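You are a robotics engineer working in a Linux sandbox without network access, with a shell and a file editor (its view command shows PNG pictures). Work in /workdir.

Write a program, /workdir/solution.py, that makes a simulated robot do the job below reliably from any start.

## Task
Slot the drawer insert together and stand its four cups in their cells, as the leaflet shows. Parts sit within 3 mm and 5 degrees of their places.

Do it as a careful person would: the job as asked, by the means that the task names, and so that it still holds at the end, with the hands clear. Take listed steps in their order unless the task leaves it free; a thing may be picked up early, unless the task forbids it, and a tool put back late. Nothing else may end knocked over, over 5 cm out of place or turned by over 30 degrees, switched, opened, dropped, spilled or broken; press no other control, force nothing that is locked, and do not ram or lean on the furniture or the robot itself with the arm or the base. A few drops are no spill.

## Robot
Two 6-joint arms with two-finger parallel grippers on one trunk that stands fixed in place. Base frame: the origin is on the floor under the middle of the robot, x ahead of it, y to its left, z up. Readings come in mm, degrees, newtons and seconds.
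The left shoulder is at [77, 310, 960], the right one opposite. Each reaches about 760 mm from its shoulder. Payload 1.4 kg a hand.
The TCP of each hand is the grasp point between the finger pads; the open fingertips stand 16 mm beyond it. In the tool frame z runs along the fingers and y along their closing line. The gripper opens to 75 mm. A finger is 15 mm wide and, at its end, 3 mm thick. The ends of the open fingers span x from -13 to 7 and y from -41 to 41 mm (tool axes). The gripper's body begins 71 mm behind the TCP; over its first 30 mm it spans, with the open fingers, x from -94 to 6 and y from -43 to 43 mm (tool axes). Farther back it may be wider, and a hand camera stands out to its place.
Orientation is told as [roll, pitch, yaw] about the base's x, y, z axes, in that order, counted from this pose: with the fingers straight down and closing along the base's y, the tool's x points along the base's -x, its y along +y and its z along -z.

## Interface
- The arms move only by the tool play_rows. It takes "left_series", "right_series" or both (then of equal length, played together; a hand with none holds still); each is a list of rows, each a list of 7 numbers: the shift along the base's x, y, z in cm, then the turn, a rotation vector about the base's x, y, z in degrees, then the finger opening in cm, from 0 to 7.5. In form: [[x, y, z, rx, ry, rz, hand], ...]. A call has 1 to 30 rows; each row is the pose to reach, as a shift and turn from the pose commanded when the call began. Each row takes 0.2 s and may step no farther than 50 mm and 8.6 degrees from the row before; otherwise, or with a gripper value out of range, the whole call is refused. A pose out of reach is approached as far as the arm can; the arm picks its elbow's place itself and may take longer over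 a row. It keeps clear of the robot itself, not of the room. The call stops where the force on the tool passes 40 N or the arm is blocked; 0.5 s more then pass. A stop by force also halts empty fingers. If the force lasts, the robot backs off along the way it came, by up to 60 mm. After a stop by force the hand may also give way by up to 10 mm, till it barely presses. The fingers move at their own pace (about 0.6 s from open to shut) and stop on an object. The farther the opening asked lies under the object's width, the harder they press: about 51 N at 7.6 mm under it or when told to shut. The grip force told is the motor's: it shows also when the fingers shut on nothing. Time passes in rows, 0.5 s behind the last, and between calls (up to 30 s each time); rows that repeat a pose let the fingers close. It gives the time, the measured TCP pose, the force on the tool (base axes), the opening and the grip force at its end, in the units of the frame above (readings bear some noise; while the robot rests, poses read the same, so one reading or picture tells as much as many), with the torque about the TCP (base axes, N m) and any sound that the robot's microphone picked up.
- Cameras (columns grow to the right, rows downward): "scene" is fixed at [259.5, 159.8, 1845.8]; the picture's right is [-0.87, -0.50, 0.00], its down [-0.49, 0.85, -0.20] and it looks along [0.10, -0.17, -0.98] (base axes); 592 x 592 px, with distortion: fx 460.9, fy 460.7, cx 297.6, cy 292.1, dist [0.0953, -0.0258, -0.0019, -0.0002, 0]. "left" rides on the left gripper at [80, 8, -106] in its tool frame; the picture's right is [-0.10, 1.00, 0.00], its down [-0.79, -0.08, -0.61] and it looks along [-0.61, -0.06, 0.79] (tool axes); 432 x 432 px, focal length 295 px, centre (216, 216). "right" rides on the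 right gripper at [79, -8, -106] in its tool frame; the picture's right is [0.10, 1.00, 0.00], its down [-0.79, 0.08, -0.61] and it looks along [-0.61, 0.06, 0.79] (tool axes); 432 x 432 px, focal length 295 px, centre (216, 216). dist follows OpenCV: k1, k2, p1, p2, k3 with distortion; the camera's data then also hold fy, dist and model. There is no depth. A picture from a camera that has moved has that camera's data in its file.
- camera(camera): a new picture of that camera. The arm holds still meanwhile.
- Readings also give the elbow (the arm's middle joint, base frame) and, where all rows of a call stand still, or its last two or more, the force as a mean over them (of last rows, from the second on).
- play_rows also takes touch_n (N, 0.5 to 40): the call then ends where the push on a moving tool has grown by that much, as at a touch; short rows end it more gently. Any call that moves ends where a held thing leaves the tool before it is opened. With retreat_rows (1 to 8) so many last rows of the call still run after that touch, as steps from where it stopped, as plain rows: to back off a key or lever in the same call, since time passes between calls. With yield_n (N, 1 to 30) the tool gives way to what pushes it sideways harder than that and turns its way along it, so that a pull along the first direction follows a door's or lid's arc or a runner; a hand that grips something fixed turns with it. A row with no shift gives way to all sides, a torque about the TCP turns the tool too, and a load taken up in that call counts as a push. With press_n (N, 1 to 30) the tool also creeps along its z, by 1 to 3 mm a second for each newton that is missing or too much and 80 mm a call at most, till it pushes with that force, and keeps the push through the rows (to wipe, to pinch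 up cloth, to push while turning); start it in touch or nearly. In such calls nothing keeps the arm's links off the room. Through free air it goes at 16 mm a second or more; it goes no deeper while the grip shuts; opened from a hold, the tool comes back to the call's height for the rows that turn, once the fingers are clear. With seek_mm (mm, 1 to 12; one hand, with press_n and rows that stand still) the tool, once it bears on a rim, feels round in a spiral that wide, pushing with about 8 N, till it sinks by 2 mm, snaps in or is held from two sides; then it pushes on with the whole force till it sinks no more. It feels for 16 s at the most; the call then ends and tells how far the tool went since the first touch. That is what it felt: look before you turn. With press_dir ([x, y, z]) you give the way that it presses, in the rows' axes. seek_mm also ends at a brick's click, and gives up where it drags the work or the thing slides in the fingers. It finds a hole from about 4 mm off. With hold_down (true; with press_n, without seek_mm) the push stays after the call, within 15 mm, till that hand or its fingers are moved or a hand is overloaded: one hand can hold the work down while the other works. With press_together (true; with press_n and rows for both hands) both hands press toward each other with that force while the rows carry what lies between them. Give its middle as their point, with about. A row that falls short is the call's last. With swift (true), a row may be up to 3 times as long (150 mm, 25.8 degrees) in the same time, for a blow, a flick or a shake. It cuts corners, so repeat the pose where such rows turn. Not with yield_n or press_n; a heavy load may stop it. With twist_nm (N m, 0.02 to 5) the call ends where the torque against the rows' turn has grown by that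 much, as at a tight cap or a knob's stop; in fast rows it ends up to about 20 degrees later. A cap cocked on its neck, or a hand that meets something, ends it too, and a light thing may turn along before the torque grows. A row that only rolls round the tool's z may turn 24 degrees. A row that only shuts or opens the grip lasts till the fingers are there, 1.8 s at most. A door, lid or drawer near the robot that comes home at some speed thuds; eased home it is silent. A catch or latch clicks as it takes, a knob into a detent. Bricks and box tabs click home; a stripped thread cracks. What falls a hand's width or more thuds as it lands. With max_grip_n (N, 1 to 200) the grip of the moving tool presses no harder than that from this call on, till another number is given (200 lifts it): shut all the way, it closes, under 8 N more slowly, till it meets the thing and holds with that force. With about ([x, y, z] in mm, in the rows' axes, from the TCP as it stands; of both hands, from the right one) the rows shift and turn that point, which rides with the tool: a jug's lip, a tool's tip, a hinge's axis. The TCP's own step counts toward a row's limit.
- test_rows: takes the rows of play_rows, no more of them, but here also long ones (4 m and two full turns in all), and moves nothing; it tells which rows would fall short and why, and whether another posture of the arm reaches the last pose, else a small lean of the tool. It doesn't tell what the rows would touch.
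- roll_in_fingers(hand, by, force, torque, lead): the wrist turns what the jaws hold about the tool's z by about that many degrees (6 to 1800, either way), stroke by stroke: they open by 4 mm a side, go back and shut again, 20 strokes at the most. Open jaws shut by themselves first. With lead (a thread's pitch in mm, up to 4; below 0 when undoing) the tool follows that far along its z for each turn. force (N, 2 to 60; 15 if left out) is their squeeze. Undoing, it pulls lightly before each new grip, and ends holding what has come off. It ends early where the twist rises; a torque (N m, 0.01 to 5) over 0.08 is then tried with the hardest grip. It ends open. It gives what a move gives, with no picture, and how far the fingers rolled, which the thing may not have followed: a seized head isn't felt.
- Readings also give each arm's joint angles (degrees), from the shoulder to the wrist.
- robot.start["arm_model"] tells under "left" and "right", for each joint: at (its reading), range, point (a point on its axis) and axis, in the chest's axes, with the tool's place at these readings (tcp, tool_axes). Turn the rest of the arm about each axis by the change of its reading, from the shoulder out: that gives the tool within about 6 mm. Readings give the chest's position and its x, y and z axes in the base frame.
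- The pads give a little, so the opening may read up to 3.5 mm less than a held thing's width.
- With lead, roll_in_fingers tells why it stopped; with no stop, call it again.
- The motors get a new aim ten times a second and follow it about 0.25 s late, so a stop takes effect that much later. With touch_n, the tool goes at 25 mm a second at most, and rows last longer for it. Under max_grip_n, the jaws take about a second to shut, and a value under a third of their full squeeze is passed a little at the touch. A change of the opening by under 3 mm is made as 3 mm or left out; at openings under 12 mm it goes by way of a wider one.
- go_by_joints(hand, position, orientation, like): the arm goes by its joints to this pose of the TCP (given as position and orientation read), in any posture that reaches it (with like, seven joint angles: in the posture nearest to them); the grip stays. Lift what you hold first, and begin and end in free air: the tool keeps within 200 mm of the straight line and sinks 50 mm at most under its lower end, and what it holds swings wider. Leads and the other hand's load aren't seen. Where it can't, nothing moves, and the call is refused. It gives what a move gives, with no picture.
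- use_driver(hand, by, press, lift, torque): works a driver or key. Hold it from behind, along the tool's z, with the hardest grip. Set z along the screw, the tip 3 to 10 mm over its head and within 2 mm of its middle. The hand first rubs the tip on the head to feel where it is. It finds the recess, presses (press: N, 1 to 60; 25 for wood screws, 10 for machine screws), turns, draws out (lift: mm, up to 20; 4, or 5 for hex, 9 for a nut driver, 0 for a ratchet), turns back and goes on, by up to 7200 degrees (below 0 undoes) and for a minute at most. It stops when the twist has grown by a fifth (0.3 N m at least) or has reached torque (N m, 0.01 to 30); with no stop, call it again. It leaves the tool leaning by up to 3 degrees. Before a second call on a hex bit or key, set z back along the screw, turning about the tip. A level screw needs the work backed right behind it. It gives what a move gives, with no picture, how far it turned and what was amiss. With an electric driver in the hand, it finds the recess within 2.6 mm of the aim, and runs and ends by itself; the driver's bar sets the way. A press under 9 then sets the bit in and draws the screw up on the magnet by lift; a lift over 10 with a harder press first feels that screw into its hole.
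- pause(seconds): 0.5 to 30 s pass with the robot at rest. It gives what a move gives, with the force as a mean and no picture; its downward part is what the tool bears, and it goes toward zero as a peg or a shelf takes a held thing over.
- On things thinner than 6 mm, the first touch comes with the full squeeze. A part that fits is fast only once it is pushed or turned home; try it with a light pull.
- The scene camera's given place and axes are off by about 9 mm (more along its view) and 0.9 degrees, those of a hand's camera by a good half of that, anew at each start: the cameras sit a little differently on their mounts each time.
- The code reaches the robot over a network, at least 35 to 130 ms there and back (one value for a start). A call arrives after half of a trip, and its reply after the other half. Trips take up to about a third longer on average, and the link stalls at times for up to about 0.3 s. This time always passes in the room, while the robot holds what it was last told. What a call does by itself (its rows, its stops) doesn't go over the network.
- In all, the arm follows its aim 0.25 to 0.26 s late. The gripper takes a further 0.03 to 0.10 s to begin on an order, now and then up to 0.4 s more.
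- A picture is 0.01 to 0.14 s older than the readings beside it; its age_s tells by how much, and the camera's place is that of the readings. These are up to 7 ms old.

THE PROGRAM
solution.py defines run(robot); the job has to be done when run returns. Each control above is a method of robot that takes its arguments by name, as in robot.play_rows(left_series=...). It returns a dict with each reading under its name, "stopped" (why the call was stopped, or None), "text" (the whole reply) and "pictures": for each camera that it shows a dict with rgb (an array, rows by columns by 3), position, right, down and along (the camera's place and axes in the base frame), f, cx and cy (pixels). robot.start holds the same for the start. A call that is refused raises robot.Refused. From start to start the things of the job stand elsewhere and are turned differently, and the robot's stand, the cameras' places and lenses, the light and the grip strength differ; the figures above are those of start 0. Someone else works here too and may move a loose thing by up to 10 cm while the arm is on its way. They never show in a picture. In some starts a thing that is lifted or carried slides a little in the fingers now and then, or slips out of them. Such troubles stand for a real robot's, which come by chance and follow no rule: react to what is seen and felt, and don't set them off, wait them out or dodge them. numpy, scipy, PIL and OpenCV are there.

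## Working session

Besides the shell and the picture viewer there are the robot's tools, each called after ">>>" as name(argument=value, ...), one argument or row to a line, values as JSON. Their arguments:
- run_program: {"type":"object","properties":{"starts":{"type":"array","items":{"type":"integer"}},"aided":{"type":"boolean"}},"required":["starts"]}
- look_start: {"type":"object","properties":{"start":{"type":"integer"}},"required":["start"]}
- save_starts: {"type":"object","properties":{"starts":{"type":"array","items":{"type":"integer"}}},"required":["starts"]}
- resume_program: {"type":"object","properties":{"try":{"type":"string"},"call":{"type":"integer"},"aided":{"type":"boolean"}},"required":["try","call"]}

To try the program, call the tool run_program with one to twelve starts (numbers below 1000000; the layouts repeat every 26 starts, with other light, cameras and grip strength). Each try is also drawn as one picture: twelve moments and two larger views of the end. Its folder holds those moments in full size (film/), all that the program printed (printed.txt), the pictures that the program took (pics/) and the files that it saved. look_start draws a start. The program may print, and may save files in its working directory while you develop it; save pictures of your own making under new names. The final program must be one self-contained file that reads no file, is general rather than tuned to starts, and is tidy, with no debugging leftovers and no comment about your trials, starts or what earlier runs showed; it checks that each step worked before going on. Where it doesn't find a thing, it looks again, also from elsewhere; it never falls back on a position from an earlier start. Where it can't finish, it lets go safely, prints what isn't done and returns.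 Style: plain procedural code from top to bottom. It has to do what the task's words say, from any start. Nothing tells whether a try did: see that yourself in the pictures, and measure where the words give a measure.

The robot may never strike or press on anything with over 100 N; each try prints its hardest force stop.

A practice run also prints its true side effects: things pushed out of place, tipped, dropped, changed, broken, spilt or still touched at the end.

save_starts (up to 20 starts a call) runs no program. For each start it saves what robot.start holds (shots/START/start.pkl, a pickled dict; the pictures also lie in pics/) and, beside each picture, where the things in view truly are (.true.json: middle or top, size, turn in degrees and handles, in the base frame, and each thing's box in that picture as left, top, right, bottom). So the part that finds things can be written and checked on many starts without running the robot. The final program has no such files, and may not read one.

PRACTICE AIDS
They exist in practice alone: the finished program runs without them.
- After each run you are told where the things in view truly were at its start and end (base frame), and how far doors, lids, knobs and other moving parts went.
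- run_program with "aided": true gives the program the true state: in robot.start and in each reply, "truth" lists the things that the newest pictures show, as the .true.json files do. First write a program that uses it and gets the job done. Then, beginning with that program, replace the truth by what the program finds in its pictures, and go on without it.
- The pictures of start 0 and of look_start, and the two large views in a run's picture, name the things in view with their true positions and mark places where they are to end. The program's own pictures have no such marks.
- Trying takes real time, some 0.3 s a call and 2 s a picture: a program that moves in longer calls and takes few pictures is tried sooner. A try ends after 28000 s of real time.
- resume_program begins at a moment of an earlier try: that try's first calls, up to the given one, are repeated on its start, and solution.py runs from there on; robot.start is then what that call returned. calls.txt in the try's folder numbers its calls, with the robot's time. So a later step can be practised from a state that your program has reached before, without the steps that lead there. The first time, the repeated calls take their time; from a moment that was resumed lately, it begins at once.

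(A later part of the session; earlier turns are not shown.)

```bash
cd /workdir; cat src/c_state.py src/d_vision.py
```

```text
# ---------------------------------------------------------------- the filter

now = {}      # the robot, its last readings, and the filter's mean "x" and covariance "P"
things = {}   # name -> parent, pose in the parent's frame, place in the filter, shape
arms = {}     # hand -> joint readings, commanded pose, opening, friction bands, place in the filter

PLAY = np.array([0.25, 0.1, 0.1, 0.15, 0.2, 0.2])   # slack between each motor and its link


def add_unknowns(mean, sigma):
    n, k = len(now["x"]), len(mean)
    now["x"] = np.r_[now["x"], mean]
    now["P"] = np.pad(now["P"], (0, k))
    now["P"][n:, n:] = np.diag(np.square(sigma))
    return np.arange(n, n + k)


def put(name, parent, T, sigma, shape=None):
    """Enter a thing, or enter it anew, at pose T in its parent's frame with that uncertainty."""
    if name not in things:
        things[name] = {"slot": add_unknowns(np.zeros(6), np.zeros(6)), "shape": shape}
    things[name].update(parent=parent, pose=T)
    slot = things[name]["slot"]
    now["x"][slot] = now["P"][slot] = now["P"][:, slot] = 0
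    loosen(name, sigma)


def attach(name, parent, sigma):
    """From now on the thing moves with another parent."""
    put(name, parent, inv(where(parent)) @ where(name), sigma)


def loosen(name, sigma):
    slot = things[name]["slot"]
    now["P"][slot, slot] += np.square(sigma)


def true_joints(hand, q, x):
    offset, play, give = x[arms[hand]["slot"]].reshape(3, 6)
    return q + offset + play + give * wrist_load(hand, q)


def true_tool(hand, q, x):
    mount, tool = (x[things[name]["slot"]] for name in (hand + " mount", hand))
    centre = pose(shoulder_axis(hand))
    return (centre @ pose(mount[:3], mount[3:]) @ inv(centre) @ chain(hand, true_joints(hand, q, x))[2]
            @ pose(tool[:3], tool[3:]))


def where(name, x=None):
    """The true pose of a thing, as far as it is known."""
    x = now["x"] if x is None else x
    if name is None:
        return np.eye(4)
    if name in HANDS:
        return true_tool(name, arms[name]["q"], x)
    thing = things[name]
    d = x[thing["slot"]]
    return where(thing["parent"], x) @ thing["pose"] @ pose(d[:3], d[3:])


def unknowns_of(name):
    if name is None:
        return []
    if name in HANDS:
        return [*things[name]["slot"], *things[name + " mount"]["slot"], *arms[name]["slot"]]
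    return [*things[name]["slot"], *unknowns_of(things[name]["parent"])]


def sensitivity(name, seen_from):
    """How a thing's pose, as seen from another one, changes with each unknown."""
    x = now["x"]
    H = np.zeros((6, len(x)))
    back = inv(where(name)) @ where(seen_from)
    for i in set(unknowns_of(name)) ^ set(unknowns_of(seen_from)):
        y = x.copy()
        y[i] += 0.01
        D = back @ inv(where(seen_from, y)) @ where(name, y)
        H[:, i] = np.r_[D[:3, 3], np.degrees([D[2, 1], D[0, 2], D[1, 0]])] / 0.01
    return H


def joints_for(hand, T):
    """The joint readings at which the tool truly is at T, and the arm's stretch there."""
    aim = T
    for _ in range(4):
        q, stretch = solve_joints(hand, aim)
        aim = chain(hand, q)[2] @ inv(true_tool(hand, q, now["x"])) @ T
    return q, stretch


def read_pose(reply, hand):
    R = Rotation.from_euler("xyz", reply[hand + "_orientation"], degrees=True).as_matrix()
    return pose(reply[hand + "_position"], R @ np.diag([-1.0, 1, -1]))


def read_joints(reply, hand):
    """Joint angles, made finer with the help of the position reading."""
    told = np.delete(reply[hand + "_joint angles"], 2)
    s = SIDE[hand]
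    q = told * [-s, 1, 1, 1, s, -s] - [0, 0, 0, 0, 90 * s, 0]
    J = point_jacobian(hand, q)[:3]
    miss = reply[hand + "_position"] - chain(hand, q)[2][:3, 3]
    return q + J.T @ np.linalg.solve(J @ J.T + 9 * np.eye(3), miss)


def take_readings(reply):
    """Follow the arms; the more one has moved, the less sure its true pose is."""
    now["reply"] = {**now["reply"], **reply}
    for hand in HANDS:
        arm = arms[hand]
        q = read_joints(now["reply"], hand)
        step = q - arm["q"]
        arm.update(q=q, gap=now["reply"][hand + "_finger_gap"])
        play = arm["slot"][6:12]
        kept = np.exp(-np.maximum(np.abs(step) - 0.04, 0) / (2 * PLAY))
        now["x"][play] = kept * now["x"][play] - (1 - kept) * np.sign(step) * PLAY * [0.8, 0, 0, 0, 0.5, 0.3]
        now["P"][play] *= kept[:, None]
        now["P"][:, play] *= kept
        now["P"][play, play] += (1 - kept ** 2) * (0.8 * PLAY) ** 2
        tool = things[hand]["slot"]
        kept = np.exp(-norm(step) / 60)
        now["x"][tool] *= kept
        now["P"][tool] *= kept
        now["P"][:, tool] *= kept
        loosen(hand, np.sqrt(1 - kept ** 2) * np.array([1.2, 1.2, 1.2, 0.35, 0.35, 0.35]))


def camera_pose(picture):
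    u, _, v = np.linalg.svd(np.array([picture["right"], picture["down"], picture["along"]]).T)
    return pose(picture["position"], u @ v)


def begin(robot):
    start = robot.start
    things.clear()
    arms.clear()
    now.update(robot=robot, reply=dict(start), x=np.zeros(0), P=np.zeros((0, 0)), random=np.random.default_rng(0))
    for hand in HANDS:
        slot = add_unknowns([0] * 12 + [0, 0, 0, 1, 1, 1], [1.2, 1.2, 1.5, 2.2, 1.8, 2.2, *PLAY, 0, 0, 0, 0.8, 1, 1.5])
        arms[hand] = {"slot": slot, "q": read_joints(start, hand), "command": read_pose(start, hand),
                      "gap": start[hand + "_finger_gap"], "opening": 75.0, "band": FRICTION.copy(), "holds": None}
        put(hand + " mount", None, np.eye(4), [4, 4, 4, 0.5, 0.5, 0.5])
        put(hand, None, np.eye(4), [1.2, 1.2, 1.2, 0.35, 0.35, 0.35])
        put(hand + " camera", hand, inv(read_pose(start, hand)) @ camera_pose(start["pictures"][hand]),
            [3.5, 3.5, 7, 0.45, 0.5, 0.45])
        put(hand + " fingers", hand, np.eye(4), np.zeros(6), fingers_shape())
    put("scene camera", None, camera_pose(start["pictures"]["scene"]), [6, 6, 13, 0.7, 0.7, 0.7])
    put("table", None, pose([0, 0, TABLE_Z]), np.zeros(6), make_shape([TABLE_EDGE, 1100, -1500, 700, -30, 0], TABLE_TOP))


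# ---------------------------------------------------------------- seeing

CHANNELS = np.array([[1 / 3, 1 / 3, 1 / 3], [1.6, -1.6, 0], [0.5, 0.5, -1]]).T   # brightness and two hues


def project(picture, points):
    """Pixels of points that are given in the camera's axes."""
    z = np.maximum(points[..., 2], 1e-3)
    x, y = points[..., 0] / z, points[..., 1] / z
    if picture.get("dist") is not None:
        k1, k2, p1, p2, k3 = picture["dist"]
        r = np.minimum(x * x + y * y, 1.5)
        x, y = x * k + 2 * p1 * x * y + p2 * (r + 2 * x * x), y * k + p1 * (r + 2 * y * y) + 2 * p2 * x * y
    return np.stack([picture["f"] * x + picture["cx"], picture.get("fy", picture["f"]) * y + picture["cy"]], -1)


def rays(picture, pixels):
    K = np.array([[picture["f"], 0, picture["cx"]], [0, picture.get("fy", picture["f"]), picture["cy"]], [0, 0, 1]])
    dist = picture.get("dist")
    flat = cv2.undistortPoints(pixels.reshape(-1, 1, 2), K, None if dist is None else np.asarray(dist, float))
    return np.c_[flat.reshape(-1, 2), np.ones(len(flat))]


def hand_solids(hand, T, gap):
    """Point clouds whose hulls hold the fingers, the gripper, its motor and its camera."""
    fingers = [(FINGER + [0, gap / 2, 0]) * [1, s, 1] for s in (1, -1)]
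    rest = [GRIPPER_BODY, corners([-80, -8, -36, 36, -200, -110]), corners([-10, 98, -18, 18, -124, -90]) + [0, 8 * SIDE[hand], 0]]
    return [carry(T, cloud) for cloud in fingers + rest]


def robot_mask(view):
    """The pixels that the robot itself may cover."""
    picture, to_camera = view["picture"], inv(where(view["camera"]))
    mask = np.zeros(picture["rgb"].shape[:2], np.uint8)
    for hand in HANDS:
        clouds = hand_solids(hand, where(hand), arms[hand]["gap"])
        if view["camera"] == hand + " camera":
            clouds = clouds[:3]
        else:
            joints = chain(hand, true_joints(hand, arms[hand]["q"], now["x"]))[1]
            cube = corners([-40, 40] * 3)
            clouds += [np.vstack([a + cube, b + cube]) for a, b in zip(joints[1:4], joints[2:5])]
        for cloud in clouds:
            points = carry(to_camera, cloud)
            front, behind = points[points[:, 2] > 8][:, None], points[points[:, 2] <= 8][None]
            if len(front):
                cut = front + (behind - front) * ((front[..., 2:] - 8) / (front[..., 2:] - behind[..., 2:]))
                pixels = project(picture, np.vstack([front[:, 0], cut.reshape(-1, 3)]))
                cv2.fillConvexPoly(mask, cv2.convexHull(np.clip(pixels, -2e4, 2e4).astype(np.int32)), 1)
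    return cv2.dilate(mask, np.ones((9, 9), np.uint8)) > 0


def snap(camera):
    """Take a picture; the view is good for as long as the arms stand still."""
    reply = now["robot"].camera(camera=camera)
    take_readings(reply)
    if camera in HANDS:
        loosen(camera, [0.08, 0.08, 0.08, 0.03, 0.03, 0.03])
    picture = reply["pictures"][camera]
    view = {"camera": camera + " camera", "picture": picture, "rgb": picture["rgb"].astype(np.float32)}
    view["mask"] = robot_mask(view)
    return view


def solids(x):
    return {name: where(name, x) for name, thing in things.items()
            if thing["shape"] is not None and len(thing["shape"]["boxes"]) and not thing.get("lost")}


def cast(origin, directions, poses):
    """How far each ray goes, and roughly what colour (as a logarithm) it meets there."""
    reach, colour = np.full(len(directions), np.inf), np.full((len(directions), 3), np.nan)
    for name, T in poses.items():
        shape = things[name]["shape"]
        start, along = carry(inv(T), origin), directions @ T[:3, :3]
        step = 1 / np.where(np.abs(along) < 1e-9, 1e-9, along)
        low, high = shape["boxes"][:, 0::2] - start, shape["boxes"][:, 1::2] - start
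        a, b = low.min(0) * step, high.max(0) * step
        near = np.flatnonzero(np.minimum(a, b).max(1) <= np.maximum(a, b).min(1))
        a, b = low * step[near, None], high * step[near, None]
        entry = np.minimum(a, b)
        t = entry.max(2)
        t[(t > np.maximum(a, b).min(2)) | (t < 0)] = np.inf
        first = np.arange(len(near)), t.argmin(1)
        hit = t[first] < reach[near]
        t, face, near = t[first][hit], entry[first][hit].argmax(1), near[hit]
        shade = 0.6 * (1 - np.abs(T[2, face])) + 0.6 * inside(shape["dark"], start + along[near] * t[:, None])
        reach[near], colour[near] = t, shape["colour"] - shade[:, None]
    return reach, colour


def visible_edges(view, name, x, poses):
    """The pieces of a thing's edges that should show in the view, and how they should look."""
    shape, picture = things[name]["shape"], view["picture"]
    T, camera = where(name, x), where(view["camera"], x)
    to_camera = inv(camera) @ T
    middles, spans = shape["middles"].copy(), shape["spans"]
    rounded = np.flatnonzero(shape["radii"])
    outward = np.cross(middles[rounded] - inv(to_camera)[:3, 3], [0, 0, 1])
    outward *= (np.sign((outward * middles[rounded]).sum(1)) / norm(outward, axis=1))[:, None]
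    usable = np.ones(len(middles), bool)
    usable[rounded] = (outward[:, :2] * middles[rounded, :2] >= 0).all(1)
    middles[rounded] += outward * shape["radii"][rounded, None]
    a, b = (project(picture, carry(to_camera, middles + s * spans)) for s in (-1, 1))
    size = view["mask"].shape[0]
    usable &= (carry(to_camera, middles)[:, 2] > 25) & (norm(b - a, axis=1) > 1.5)
    usable &= (np.minimum(a, b).min(1) > 3) & (np.maximum(a, b).max(1) < size - 4)
    own_fingers = not len(shape["boxes"])
    if not own_fingers:
        for end in (a, b):
            column, row = np.clip(end, 0, size - 1).astype(int).T
            usable &= ~view["mask"][row, column]
    k = np.flatnonzero(usable)
    ends = carry(T, np.vstack([middles[k] - 0.7 * spans[k], middles[k] + 0.7 * spans[k]]))
    k = k[(cast(camera[:3, 3], ends - camera[:3, 3], poses)[0].reshape(2, -1) > 0.998).all(0)]
    if not len(k):
        return None
    points = carry(to_camera, middles[k])
    pixels, tangent = project(picture, points), (b - a)[k] / 2
    normal = tangent[:, ::-1] * [-1, 1] / norm(tangent, axis=1)[:, None]
    beside = pixels + np.array([-2.2, -0.4, 0.4, 2.2])[:, None, None] * normal
    colour = cast(camera[:3, 3], rays(picture, beside) @ camera[:3, :3].T, {} if own_fingers else poses)[1].reshape(4, -1, 3)
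    alone = np.nan_to_num(np.abs(colour[0] - colour[1]) + np.abs(colour[2] - colour[3])).sum(1) < 0.05
    slope = np.stack([((project(picture, points + 0.1 * axis) - pixels) * normal).sum(1) * 10
                      for axis in to_camera[:3, :3].T], 1)
    return {"pixels": pixels, "tangent": tangent, "normal": normal, "alone": alone | (shape["radii"][k] > 0),
            "contrast": np.nan_to_num(colour[2] - colour[1]) @ CHANNELS, "index": k,
            "weight": np.clip(norm(tangent, axis=1) / 3, 0.3, 1),
            "slope": np.c_[slope, np.radians(np.cross(middles[k], slope))]}


def edge_strength(view, edges, offsets, spread):
    """At each offset across each piece: how much it looks like that edge, and the plain gradient."""
    grid = (edges["pixels"][:, None, None] + offsets[:, None, None] * edges["normal"][:, None, None]
            + np.linspace(-1, 1, 7)[:, None] * edges["tangent"][:, None, None]).astype(np.float32)
    strips = cv2.remap(view["rgb"], grid.reshape(len(grid), -1, 2), None, cv2.INTER_LINEAR,
                       borderMode=cv2.BORDER_REPLICATE).reshape(len(grid), len(offsets), 7, 3)
    tones = np.log(strips + 15) @ CHANNELS
    steps = tones[:, spread:] - tones[:, :-spread]
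    step, scatter = steps.mean(2), np.sqrt(steps.var(2).sum(2))
    size, expected = norm(step, axis=2), norm(edges["contrast"], axis=1)[:, None]
    agreement = (step * edges["contrast"][:, None]).sum(2) / (size * expected + 1e-6)
    against = np.clip((expected - 0.15) / 0.3, 0, 1) * np.clip(0.6 - agreement, 0, 1)
    plain = norm((strips[:, spread:] - strips[:, :-spread]).mean(2), axis=2)
    return size * size / (size + 0.7 * scatter + 1e-6) * (1 - 0.85 * against), plain


def all_edges(view, slopes, x):
    """The visible edges of several things, with their slopes taken to the fit's unknowns."""
    poses, found = solids(x), []
    for i, (name, slope) in enumerate(slopes.items()):
        edges = visible_edges(view, name, x, poses)
        if edges:
            found.append({**edges, "slope": edges["slope"] @ slope, "owner": np.full(len(edges["index"]), i)})
    return {key: np.concatenate([edges[key] for edges in found]) for key in found[0]} if found else None


def rough_fits(view, edges):
    """The few best alignments within the uncertainty, by a random search from coarse to fine."""
    J, random = edges["slope"], now["random"]
    spread = np.sqrt((J * J).sum(1).mean())
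    reach = int(np.clip(3.5 * spread + 5, 8, 80))
    strength = edge_strength(view, edges, np.arange(-reach - 1.0, reach + 2), 2)[0]
    peaks = np.where(strength >= maximum_filter1d(strength, 3, axis=1), strength / (strength + 0.12), 0)
    scales, ways = np.linalg.eigh(J.T @ J / len(J))
    scales = np.maximum(scales, 1e-9)
    trials = random.normal(size=(2500, J.shape[1])) * 1.25
    trials[0] = 0
    offsets, blur = np.arange(-reach, reach + 1), max(spread / 3.5, 1)
    while True:
        near = np.minimum(peaks @ np.exp(-0.5 * ((offsets[:, None] - offsets) / blur) ** 2), 1)
        gain = np.log(0.25 + 0.75 * near / (near.mean(1, keepdims=True) + 0.08)) * edges["weight"][:, None]
        gain = np.pad(gain, ((0, 0), (1, 1)), constant_values=-0.3).astype(np.float32)
        for _ in range(2):
            columns = np.clip(np.rint(trials @ J.T).astype(int) + reach + 1, 0, 2 * reach + 2)
            scores = gain[np.arange(len(J)), columns].sum(1) - (trials ** 2).sum(1)
            kept, rest = [], np.argsort(-scores)[:500]
            while len(rest) and len(kept) < 12:
                kept.append(rest[0])
                rest = rest[((trials[rest] - trials[rest[0]]) @ ways) ** 2 @ scales > (1.2 * blur) ** 2]
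            best, scores = trials[kept], scores[kept]
            jitter = random.normal(size=(70 * len(best), J.shape[1])) * random.uniform(0.3, 1, (70 * len(best), 1))
            trials = np.vstack([best, np.repeat(best, 70, 0) + (jitter * np.minimum(0.5 * blur / np.sqrt(scales), 0.6)) @ ways.T])
        if blur <= 1:
            return best[scores > scores[0] - 0.3 * abs(scores[0]) - 3][:4]
        blur = max(1, blur * 0.6)


def fine_fit(view, slopes, basis, u, windows):
    """Robust least squares on the nearest picture edges, to a fraction of a pixel."""
    for window in windows:
        edges = all_edges(view, slopes, now["x"] + basis @ u)
        if edges is None:
            return None
        offsets = np.arange(-window - 1.5, window + 1.6, 0.5)
        strength, plain = edge_strength(view, edges, offsets, 4)
        offsets = offsets[2:-2]
        strength *= np.pad((plain[:, 1:-1] >= plain[:, 2:]) & (plain[:, 1:-1] > plain[:, :-2]), ((0, 0), (1, 1)))
        rows = np.arange(len(strength))
        k = np.clip((strength * np.exp(-0.5 * (offsets / window) ** 2)).argmax(1), 1, len(offsets) - 2)
        before, top, after = (plain[rows, k + d] for d in (-1, 0, 1))
        offset = offsets[k] + 0.25 * np.clip((before - after) / np.minimum(before - 2 * top + after, -1e-6), -1, 1)
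        clear = strength[rows, k] ** 2 / (strength[rows, k] ** 2 + 0.08 ** 2)
        trust = clear * edges["weight"] * np.where(edges["alone"], 1, 0.25) / 0.6 ** 2
        J, change = edges["slope"], np.zeros(len(u))
        for scale in (0.6 * window, 0.4 * window, 0.6, 0.6):
            weight = trust / (1 + ((offset - J @ change) / scale) ** 2) ** 2
            information = J.T @ (J * weight[:, None]) + np.eye(len(u))
            change = np.linalg.solve(information, J.T @ (weight * offset) - u)
        u = u + change
    support = clear * np.exp(-0.5 * ((offset - J @ change) / 0.8) ** 2)
    return {"u": u, "covariance": inv(information), "score": (support - 0.3).sum() - 0.5 * u @ u,
            "count": support.sum(), "share": support.mean(), "edges": edges, "support": support}


def match(view, names):
    """The best fit of some things to a view. The filter stays as it is."""
    H = np.vstack([sensitivity(name, view["camera"]) for name in names])
    scales, ways = np.linalg.eigh(H @ now["P"] @ H.T)
    basis = now["P"] @ H.T @ ways[:, scales > 1e-6] / np.sqrt(scales[scales > 1e-6])
    slopes = dict(zip(names, np.split(H @ basis, len(names))))
    edges = all_edges(view, slopes, now["x"])
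    if edges is None:
        return None
    fits = [fine_fit(view, slopes, basis, u, (4, 2.5)) for u in [np.zeros(basis.shape[1]), *rough_fits(view, edges)]]
    fits = [fit for fit in fits if fit]
    fit = fits and fine_fit(view, slopes, basis, max(fits, key=lambda f: f["score"])["u"], (2, 1.5))
    return {**fit, "basis": basis} if fit else None


def accept(fit):
    basis = fit["basis"]
    now["x"] = now["x"] + basis @ fit["u"]
    now["P"] = now["P"] - basis @ (np.eye(len(fit["u"])) - fit["covariance"]) @ basis.T


def observe(view, names, count=12, share=0.5):
    """Fit things to a view and tell the filter, if enough of their edges are found."""
    fit = match(view, names)
    good = fit is not None and fit["count"] >= count and fit["share"] >= share
    trace_fit(view, names, fit, good)  #DEV
    if good:
        accept(fit)
    return good
```

```bash
cd /workdir; cat src/e_motion.py src/f_find.py src/z_dev.py dev/lib.py dev/mt.py dev/t5.py
```

```text
# ---------------------------------------------------------------- moving

# How far each joint's command has to lead before the joint follows, going up and going down.
FRICTION = np.array([[0.37, 1.3, 0.8, 0.75, 0.7, 0.75], [0.37, 1.65, 1.0, 0.75, 0.7, 0.7]])


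def lead(hand, direction):
    up, down = arms[hand]["band"]
    return np.where(direction > 0, up, np.where(direction < 0, -down, (up - down) / 2))


def play(commands, **options):
    """Play lists of commanded poses, one list a hand. False if the robot stopped short."""
    length = max(len(poses) for poses in commands.values())
    tracks = {hand: [arms[hand]["command"]] for hand in commands}
    for k in range(length):
        steps = {hand: (tracks[hand][-1], poses[min(k, len(poses) - 1)]) for hand, poses in commands.items()}
        n = int(max(max(norm(difference(*s)[:3]) / 48, norm(difference(*s)[3:]) / 8.3) for s in steps.values())) + 1
        for hand, (a, b) in steps.items():
            tracks[hand] += [between(a, b, (i + 1) / n) for i in range(n)]
    for first in range(1, len(next(iter(tracks.values()))), 30):
        series = {}
        for hand, track in tracks.items():
            origin = arms[hand]["command"]
            series[hand + "_series"] = [[*map(float, (T[:3, 3] - origin[:3, 3]) / 10),
                                         *map(float, turn_vector(T[:3, :3] @ origin[:3, :3].T)),
                                         float(arms[hand]["opening"]) / 10] for T in track[first:first + 30]]
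            arms[hand]["command"] = track[first:first + 30][-1]
        reply = now["robot"].play_rows(**series, **options)
        take_readings(reply)
        if reply["stopped"]:
            note("STOPPED", reply["stopped"])  #DEV
            for hand in tracks:
                arms[hand]["command"] = read_pose(reply, hand)
            return False
    return True


def follow(paths, free=True):
    """Move along lists of joint angles, leading each joint by its friction, and come to rest.

    In free air, what is left over at the end corrects the friction for the next move.
    """
    commands, ends = {}, {}
    for hand, path in paths.items():
        path = np.vstack([arms[hand]["q"], path])
        ahead = np.minimum(np.arange(1, len(path)) + 1, len(path) - 1)
        pace = (path[ahead] - path[np.maximum(np.minimum(ahead - 2, len(path) - 4), 0)])
        direction = np.sign(pace) * (np.abs(pace) > 0.01) * (np.ptp(path, axis=0) > 0.03)
        aims = [q + lead(hand, d) for q, d in zip(path[1:], direction)]
        ends[hand] = (path[0], aims[-1], direction[-1])
        commands[hand] = [chain(hand, q)[2] for q in aims + [aims[-1]] * 2 + [path[-1] + lead(hand, np.zeros(6))]]
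    done = play(commands)
    for hand, (before, aim, direction) in ends.items():
        for j in np.flatnonzero(direction) if done and free else ():
            band, way = arms[hand]["band"], int(direction[j] < 0)
            lag = direction[j] * (aim[j] - arms[hand]["q"][j])
            share = 0.5 if abs(arms[hand]["q"][j] - before[j]) > 3 else 1
            band[way, j] = np.clip(band[way, j] + share * (lag - band[way, j]), 0.3 * FRICTION[way, j], 2 * FRICTION[way, j] + 0.3)
    return done


def eased(n):
    return (1 - np.cos(np.pi * np.arange(1, n + 1) / n)) / 2


def swing(goals):
    """Go through free air by the joints; goals maps each hand to its tool's true pose."""
    ends = {hand: joints_for(hand, T)[0] for hand, T in goals.items()}
    n = int(max(max(norm(difference(where(hand), T)[:3]) / 28, np.abs(ends[hand] - arms[hand]["q"]).max() / 5)
                for hand, T in goals.items())) + 3
    return follow({hand: arms[hand]["q"] + np.outer(eased(n), q - arms[hand]["q"]) for hand, q in ends.items()})


def slide(hand, *goals, pace=10, free=True):
    """Move the tool on straight lines through true poses, by about pace mm a row."""
    path, start = [], where(hand)
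    for goal in goals:
        d = difference(start, goal)
        n = int((norm(d[:3]) + 3 * norm(d[3:])) / pace) + 1
        path += [joints_for(hand, between(start, goal, share))[0] for share in eased(n)]
        start = goal
    return follow({hand: np.clip(path, JOINT_LOW - [0, 0, 4, 2, 2, 3], JOINT_HIGH + 2)}, free)


def settle(hand, goal, within=0.5, tries=4):
    """Close the last millimetres to a true pose."""
    for _ in range(tries):
        d = difference(where(hand), goal)
        if norm(d[:3]) < within and norm(d[3:]) < 0.5 * within:
            break
        slide(hand, goal, pace=6)


def set_opening(hand, opening, force=None):
    arms[hand]["opening"] = opening
    options = {} if force is None else {"max_grip_n": force}
    play({hand: [arms[hand]["command"]] * 6}, **options)


# ---------------------------------------------------------------- finding the parts

RACK = {"long 1": -68, "short 1": -34, "long 2": 0, "short 2": 34, "long 3": 68}   # places across the rack
CELL = 2.0   # mm to a pixel of a plan view


def plan_view(view, z, region):
    """The picture laid onto the level plane z, as logarithms: rows run along x, columns along y."""
    x, y = np.meshgrid(np.arange(region[0], region[1], CELL), np.arange(region[2], region[3], CELL), indexing="ij")
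    points = carry(inv(where(view["camera"])), np.stack([x, y, np.full_like(x, z)], -1))
    pixels = project(view["picture"], points).astype(np.float32)
    hidden = cv2.remap(view["mask"].astype(np.uint8), pixels, None, cv2.INTER_NEAREST, borderValue=1) > 0
    tones = np.log(cv2.remap(view["rgb"], pixels, None, cv2.INTER_LINEAR) + 15)
    hidden |= points[..., 2] < 20
    tones[hidden] = np.median(tones[~hidden], 0) if (~hidden).any() else 0
    return tones


def stencil(patches, yaw, radius):
    """A filter that sums the means over some groups of rectangles, each with its weight."""
    grid = np.arange(-radius, radius + 0.01, CELL / 2)
    points = np.stack(np.meshgrid(grid, grid, [0.0], indexing="ij"), -1).reshape(-1, 3) @ turn([0, 0, yaw])
    total, taken = np.zeros(len(points)), np.zeros(len(points), bool)
    for weight, rectangles in patches:
        part = inside(np.array([[*r, -1, 1] for r in rectangles], float), points) & ~taken
        total += weight * part / part.sum()
        taken |= part
    return 4 * cv2.blur(total.reshape(len(grid), -1), (2, 2))[::2, ::2]


def scan(view, z, region, channel, patches, yaws, number=1, apart=40):
    """The best places for a pattern on the level plane z, each as score, x, y and yaw."""
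    radius = int(max(np.hypot(max(map(abs, r[:2])), max(map(abs, r[2:]))) for _, group in patches for r in group) / CELL + 1) * CELL
    wider = np.add(region, [-radius, radius, -radius, radius])
    plan = (plan_view(view, z, wider) @ channel).astype(np.float32)
    scores = np.array([cv2.matchTemplate(plan, stencil(patches, yaw, radius).astype(np.float32), cv2.TM_CCORR) for yaw in yaws])
    best, found = scores.max(0), []
    for _ in range(number):
        i, j = np.unravel_index(best.argmax(), best.shape)
        found.append((best[i, j], region[0] + CELL * i, region[2] + CELL * j, yaws[scores[:, i, j].argmax()]))
        cv2.circle(best, (int(j), int(i)), int(apart / CELL), -9, -1)
    return found


def square(x, y):
    return [(-x, x, -y, y)]


def set_on_table(name, x, y, yaw, shape, spread=4):
    put(name, None, pose([x, y, TABLE_Z], [0, 0, yaw]), [spread, spread, 0.1, 0.03, 0.03, spread / 2], shape)
    things[name]["lost"] = False


def spot_frame(view):
    patches = [(1, square(FRAME_X, FRAME_Y)), (-1, square(FRAME_X + 16, FRAME_Y + 16))]
    _, x, y, yaw = scan(view, TABLE_Z + FRAME_H, (360, 680, -280, 280), [1.0, -0.6, -0.2], patches, np.arange(-24, 25, 3))[0]
    set_on_table("frame", x, y, yaw, frame_shape(), 6)
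    release_from_view("frame")
    return observe(view, ["frame"], 50)


def release_from_view(name):
    """A thing that was just spotted in a picture is no surer than that camera's own pose."""
    loosen(name, [14, 14, 0, 0, 0, 1])


import pickle, time, os, traceback
np.set_printoptions(precision=2, suppress=True, linewidth=200)
DEV = {"log": [], "calls": [], "n": 0, "draw": False, "ims": [], "views": []}
def note(*a):
    DEV["log"].append("[%d %.0fs] " % (len(DEV["calls"]), now["reply"]["time_s"]) + " ".join(("%.2f" % x) if isinstance(x, float) else str(x) for x in a))
def overlay(view, fit, k=2):
    im = cv2.resize(view["picture"]["rgb"], None, fx=k, fy=k, interpolation=cv2.INTER_CUBIC)[..., ::-1].copy()
    m = cv2.resize(view["mask"].astype(np.uint8), None, fx=k, fy=k, interpolation=0)
    cv2.drawContours(im, cv2.findContours(m, cv2.RETR_LIST, cv2.CHAIN_APPROX_SIMPLE)[0], -1, (255, 80, 0), 1)
    if fit:
        f = lambda q: tuple(np.rint(((q + .5) * k - .5) * 16).astype(int).tolist())
        for p, t, s in zip(fit["edges"]["pixels"], fit["edges"]["tangent"], fit["support"]):
            cv2.line(im, f(p - t * .7), f(p + t * .7), (0, 255, 0) if s > .4 else (255, 0, 255), 1, cv2.LINE_AA, 4)
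    return im
def trace_fit(view, names, fit, good):
    note("  fit", view["camera"][:-7], names, "OK" if good else "BAD", *(["n %.0f share %.2f |u| %.1f" % (fit["count"], fit["share"], norm(fit["u"]))] if fit else []))
    if DEV["draw"]:
        DEV["ims"].append((len(DEV["calls"]), view["camera"][:-7], names, good, cv2.imencode(".jpg", overlay(view, fit))[1]))
class Recorder:
    def __init__(s, robot):
        s.r = robot; s.start = robot.start; s.Refused = robot.Refused; DEV["start"] = s.slim(robot.start)
    def slim(s, rep):
        return {**{k: v for k, v in rep.items() if k != "pictures"}, "pictures": {c: {k: v for k, v in p.items() if k != "rgb"} for c, p in rep.get("pictures", {}).items()}}
    def __getattr__(s, name):
        def call(**kw):
            rep = getattr(s.r, name)(**kw); DEV["calls"].append((name, kw, s.slim(rep))); return rep
        return call
_run = run
def run(robot):
    t = time.process_time()
    try: _run(Recorder(robot))
    except Exception: DEV["log"].append(traceback.format_exc()); print(traceback.format_exc()[-600:])
    DEV["log"].append("cpu %.0f" % (time.process_time() - t))
    if not DEV["draw"]:
        open("log.txt", "w").write("\n".join(DEV["log"]) + "\n")
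        pickle.dump((DEV["start"], DEV["calls"]), open("calls.pkl", "wb"))
import pickle,glob,json,os,sys
def load(files,extra=''):
    src=''.join(open('/workdir/src/'+f).read() for f in files)+extra+'\n'+open('/workdir/src/z_dev.py').read()
    open('/tmp/_sol.py','w').write(src); sys.path.insert(0,'/tmp'); import _sol; return _sol
class Shot:
    Refused=RuntimeError
    def __init__(s,n): s.start=pickle.load(open(f'/workdir/shots/{n}/start.pkl','rb'))
    def camera(s,camera): return s.start
def truth(n):
    T={}
    for c in ['scene','left','right']:
        for t in json.load(open(f'/workdir/shots/{n}/pics/000_{c}.true.json'))['things']:
            if 'mailer' not in t['name']: T[(t['name'],tuple(t['centre']))]=t
    return list(T.values())
import sys,cv2,numpy as np,glob,os
def mont(files,out,cols=3,size=432,crop=None):
    ims=[]
    for f in files:
        im=cv2.imread(f) if isinstance(f,str) else f
        im=cv2.resize(im,(size,size),interpolation=cv2.INTER_CUBIC)
        if isinstance(f,str): cv2.putText(im,os.path.basename(f)[:-4],(4,16),0,.5,(0,255,255),1)
        ims.append(im)
    while len(ims)%cols: ims.append(np.zeros_like(ims[0]))
    cv2.imwrite(out,np.vstack([np.hstack(ims[i:i+cols]) for i in range(0,len(ims),cols)]))
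if __name__=='__main__':
    mont(sys.argv[3:],'/workdir/pics/m.png',int(sys.argv[1]),int(sys.argv[2]))
import lib, numpy as np, cv2, mt,time
S=lib.load(['a_geom.py','b_shapes.py','c_state.py','d_vision.py','e_motion.py','f_find.py'],'def run(r): pass\n')
np.set_printoptions(precision=2,suppress=True,linewidth=200)
for n in range(40):
    r=lib.Shot(n); S.begin(r); T=lib.truth(n); t=time.time()
    for h in S.HANDS: S.observe(S.snap(h),[h+' fingers'],30,.55)
    v=S.snap('scene'); ok=S.spot_frame(v); F=S.where('frame'); tr=[t for t in T if 'frame' in t['name']][0]
    s=f"{n} {[l[-32:-8] for l in S.DEV['log'][-3:] if 'BAD' in l or 'frame' in l]} {F[:2,3]-tr['centre'][:2]} {S.wrap(S.heading(F)-tr['yaw']-90,180):.1f}"
    half={'long':142,'shor':122}
    P=[(1,[(-half[k[:4]],half[k[:4]],y-3,y+3) for k,y in S.RACK.items()]),(-1,S.square(150,85))]
    sc,x,y,yaw=S.scan(v,790,(420,640,F[1,3]+190,F[1,3]+380),[.3,.7,0],P,np.arange(-10,11,2))[0]
    ry=np.mean([t['centre'][1] for t in T if 'divider' in t['name']]); s+=f' rack {sc:.2f} {x-525:.0f} {y-ry:.0f} {yaw}'
    for col,ch,P in(('white',[-.5,0,1.2],[(-.4,S.square(21,21)),(1,S.square(27,27)),(-.6,S.square(34,34))]),('teal',[-1,.6,.4],[(1,S.square(26,26)),(-1,S.square(40,40))])):
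        C=np.array([t['centre'][:2] for t in T if col in t['name']])
        s+=' '+col+' '+' '.join(f"{sc:.2f}/{np.linalg.norm(C-[x,y],axis=1).min():.0f}" for sc,x,y,yaw in S.scan(v,806,(330,850,F[1,3]-480,F[1,3]-160),ch,P,np.arange(0,90,10),3))
    print(s)
```

View /workdir/start0/pics/000_scene.png

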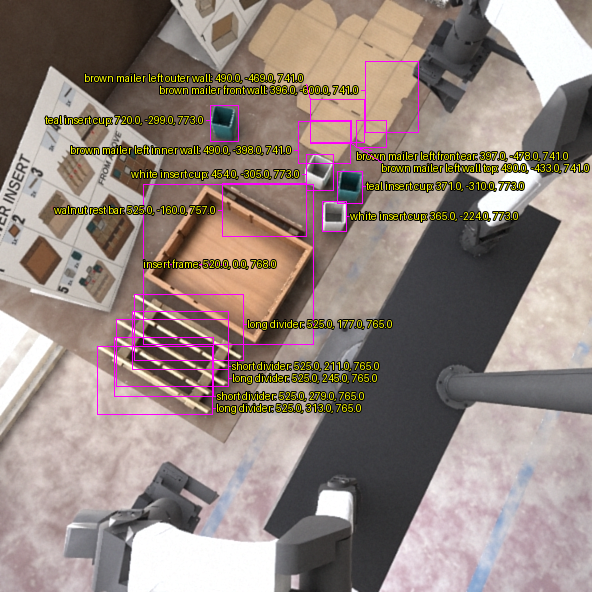

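```bash
cd /workdir; ls runs/005_start26 runs/005_start26/pics | head -60; cat shots/0/pics/000_scene.true.json | head -c 2500; cat runs/005_start26/calls.txt | head -20; cat dev/e2.py
```

```text
runs/005_start26:
calls.txt
film
film.png
log.pkl
pics
printed.txt
solution.py

runs/005_start26/pics:
000_left.json
000_left.png
000_right.json
000_right.png
000_scene.json
000_scene.png
028_left.json
028_left.png
030_left.json
030_left.png
032_left.json
032_left.png
035_left.json
035_left.png
037_left.json
037_left.png
039_left.json
039_left.png
042_left.json
042_left.png
044_left.json
044_left.png
046_left.json
046_left.png
049_left.json
049_left.png
051_left.json
051_left.png
054_left.json
054_left.png
056_left.json
056_left.png
059_left.json
059_left.png
064_right.json
064_right.png
066_right.json
066_right.png
068_right.json
068_right.png
071_right.json
071_right.png
073_right.json
073_right.png
075_right.json
075_right.png
078_right.json
078_right.png
080_right.json
080_right.png
{"time_s": 0.0, "things": [{"name": "insert frame", "centre": [520.0, 0.0, 768.0], "size": [260.0, 300.0, 56.0], "yaw": -91.0, "tilt": 0, "foot_top_z": [740.0, 796.0], "box": [143, 184, 313, 344]}, {"name": "short divider", "centre": [525.0, 279.0, 765.0], "size": [244.0, 6.0, 50.0], "yaw": 0.0, "tilt": 0, "foot_top_z": [740.0, 790.0], "box": [114, 337, 213, 396]}, {"name": "short divider", "centre": [525.0, 211.0, 765.0], "size": [244.0, 6.0, 50.0], "yaw": 0.0, "tilt": 0, "foot_top_z": [740.0, 790.0], "box": [132, 311, 228, 369]}, {"name": "long divider", "centre": [525.0, 313.0, 765.0], "size": [284.0, 6.0, 50.0], "yaw": 0.0, "tilt": 0, "foot_top_z": [740.0, 790.0], "box": [97, 346, 212, 414]}, {"name": "long divider", "centre": [525.0, 245.0, 765.0], "size": [284.0, 6.0, 50.0], "yaw": 0.0, "tilt":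 0, "foot_top_z": [740.0, 790.0], "box": [116, 319, 228, 386]}, {"name": "long divider", "centre": [525.0, 177.0, 765.0], "size": [284.0, 6.0, 50.0], "yaw": 0.0, "tilt": 0, "foot_top_z": [740.0, 790.0], "box": [134, 294, 243, 360]}, {"name": "walnut rest bar", "centre": [525.0, -160.0, 757.0], "size": [234.0, 6.0, 34.0], "yaw": 0.0, "tilt": 0, "foot_top_z": [740.0, 774.0], "box": [222, 183, 306, 236]}, {"name": "teal insert cup", "centre": [720.0, -299.0, 773.0], "size": [52.0, 52.0, 66.0], "yaw": -161.0, "tilt": 0, "foot_top_z": [740.0, 806.0], "box": [210, 105, 238, 141]}, {"name": "white insert cup", "centre": [365.0, -224.0, 773.0], "size": [52.0, 52.0, 66.0], "yaw": 28.0, "tilt": 0, "foot_top_z": [740.0, 806.0], "box": [322, 201, 346, 231]}, {"name": "white insert cup", "centre": [454.0, -305.0, 773.0], "size": [52.0, 52.0, 66.0], "yaw": -87.0, "tilt": 0, "foot_top_z": [740.0, 806.0], "box": [306, 154, 333, 190]}, {"name": "teal insert cup", "centre": [371.0, -310.0, 773.0], "size": [52.0, 52.0, 66.0], "yaw": -159.0, "tilt": 0, "foot_top_z": [740.0, 806.0], "box": [337, 171, 362, 203]}, {"name": "brown mailer left front ear", "centre": [397.0, -478.0, 741.0], "handles": [[401.0, -456.0, 741.0]], "moves": "turns", "axis": [1.0, 0.0, 0.0], "pivot": [395.0, -505.0, 741.0], "now": -0.0, "shut_open": [90.0, 0.0], "box": [356, 120, 386, 147]}, {"name": "brown mailer front wall", "centre": [396.0, -600.0, 741.0], "moves": "turns", "axis": [0.0, 1.0, 0.0], "pivot": [428.0, -600.0, 741.0], "now": 0.0, "shut_open": [90.0, 0.0], "box": [365, 61, 418, 132]}, {"name": "brown mailer left outer wall", "centre": [490.0, -469.0, 741.0], "moves": "turns", "axis": [1.0, 0.0,1 2.8 s play_rows
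2 3.6 s play_rows
3 4.4 s play_rows
4 5.2 s play_rows
5 5.9 s play_rows
6 6.7 s play_rows
7 7.5 s play_rows
8 8.3 s play_rows
9 9.2 s play_rows
10 10.0 s play_rows
11 10.8 s play_rows
12 11.7 s play_rows
13 12.5 s play_rows
14 13.3 s play_rows
15 14.3 s play_rows
16 15.1 s play_rows
17 15.9 s play_rows
18 16.7 s play_rows
19 17.5 s play_rows
20 18.3 s play_rows
def run(robot):
    b=Bot(robot)
    for h,sg in(('left',1),('right',-1)):
        b.move(h,[480,100*sg,900],tool(0,20)); b.show(h)
        q0=ik(h,*b.cmd[h])[1]
        if h=='left':
          for d in [.5,1,1.5,2,2.5,3,3.2,3.4,3.6,3,2,1,0,-1,-2,-3,-3.2,-3.4,-3.5,-3.6,0]:
            b.move(h,*fk(h,q0+d*np.array([.5,1,-1,1,1,1.5]))); b.show(h,f'{d}')
        rng=np.random.default_rng(1)
        V=[([400,0,900],0,0),([400,0,860],-10,10),([520,0,860],-10,30),([500,60,860],-70,25),([480,200,950],-70,35),([450,230,990],-60,45),([380,60,950],-20,15),([450,100,900],-45,10),([450,100,900],30,10),([400,150,1000],-20,25),([470,130,850],-80,0),([450,-60,850],-20,20)]
        if h=='left': V+=[([450,245,930],0,5),([430,360,880],-60,30)]
        else: V+=[([420,160,850],0,0),([480,230,830],-70,15),([430,80,850],70,15),([350,300,880],0,0),([600,300,870],0,35)]
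        for p,yaw,pit in V:
            p=np.array(p)*[1,sg,1]; R=tool(yaw*sg,pit)
            D,q=ik(h,p,R)
            if D>510 or abs(q[5])>112: print('skip',p,D,q); continue
            b.move(h,p,R,hold=1); b.show(h); b.pic(h)
        b.move(h,[300,420*sg,980],tool(0,0))
    b.pic('scene')
    b.save()
```

```bash
cd /workdir/dev; P=../runs/005_start26/pics; python3 mt.py 4 400 $P/030_left.png $P/035_left.png $P/039_left.png $P/056_left.png $P/059_left.png $(ls $P/*_right.png | tail -5) $P/071_right.png $P/073_right.png
```

```text
(no output)
```

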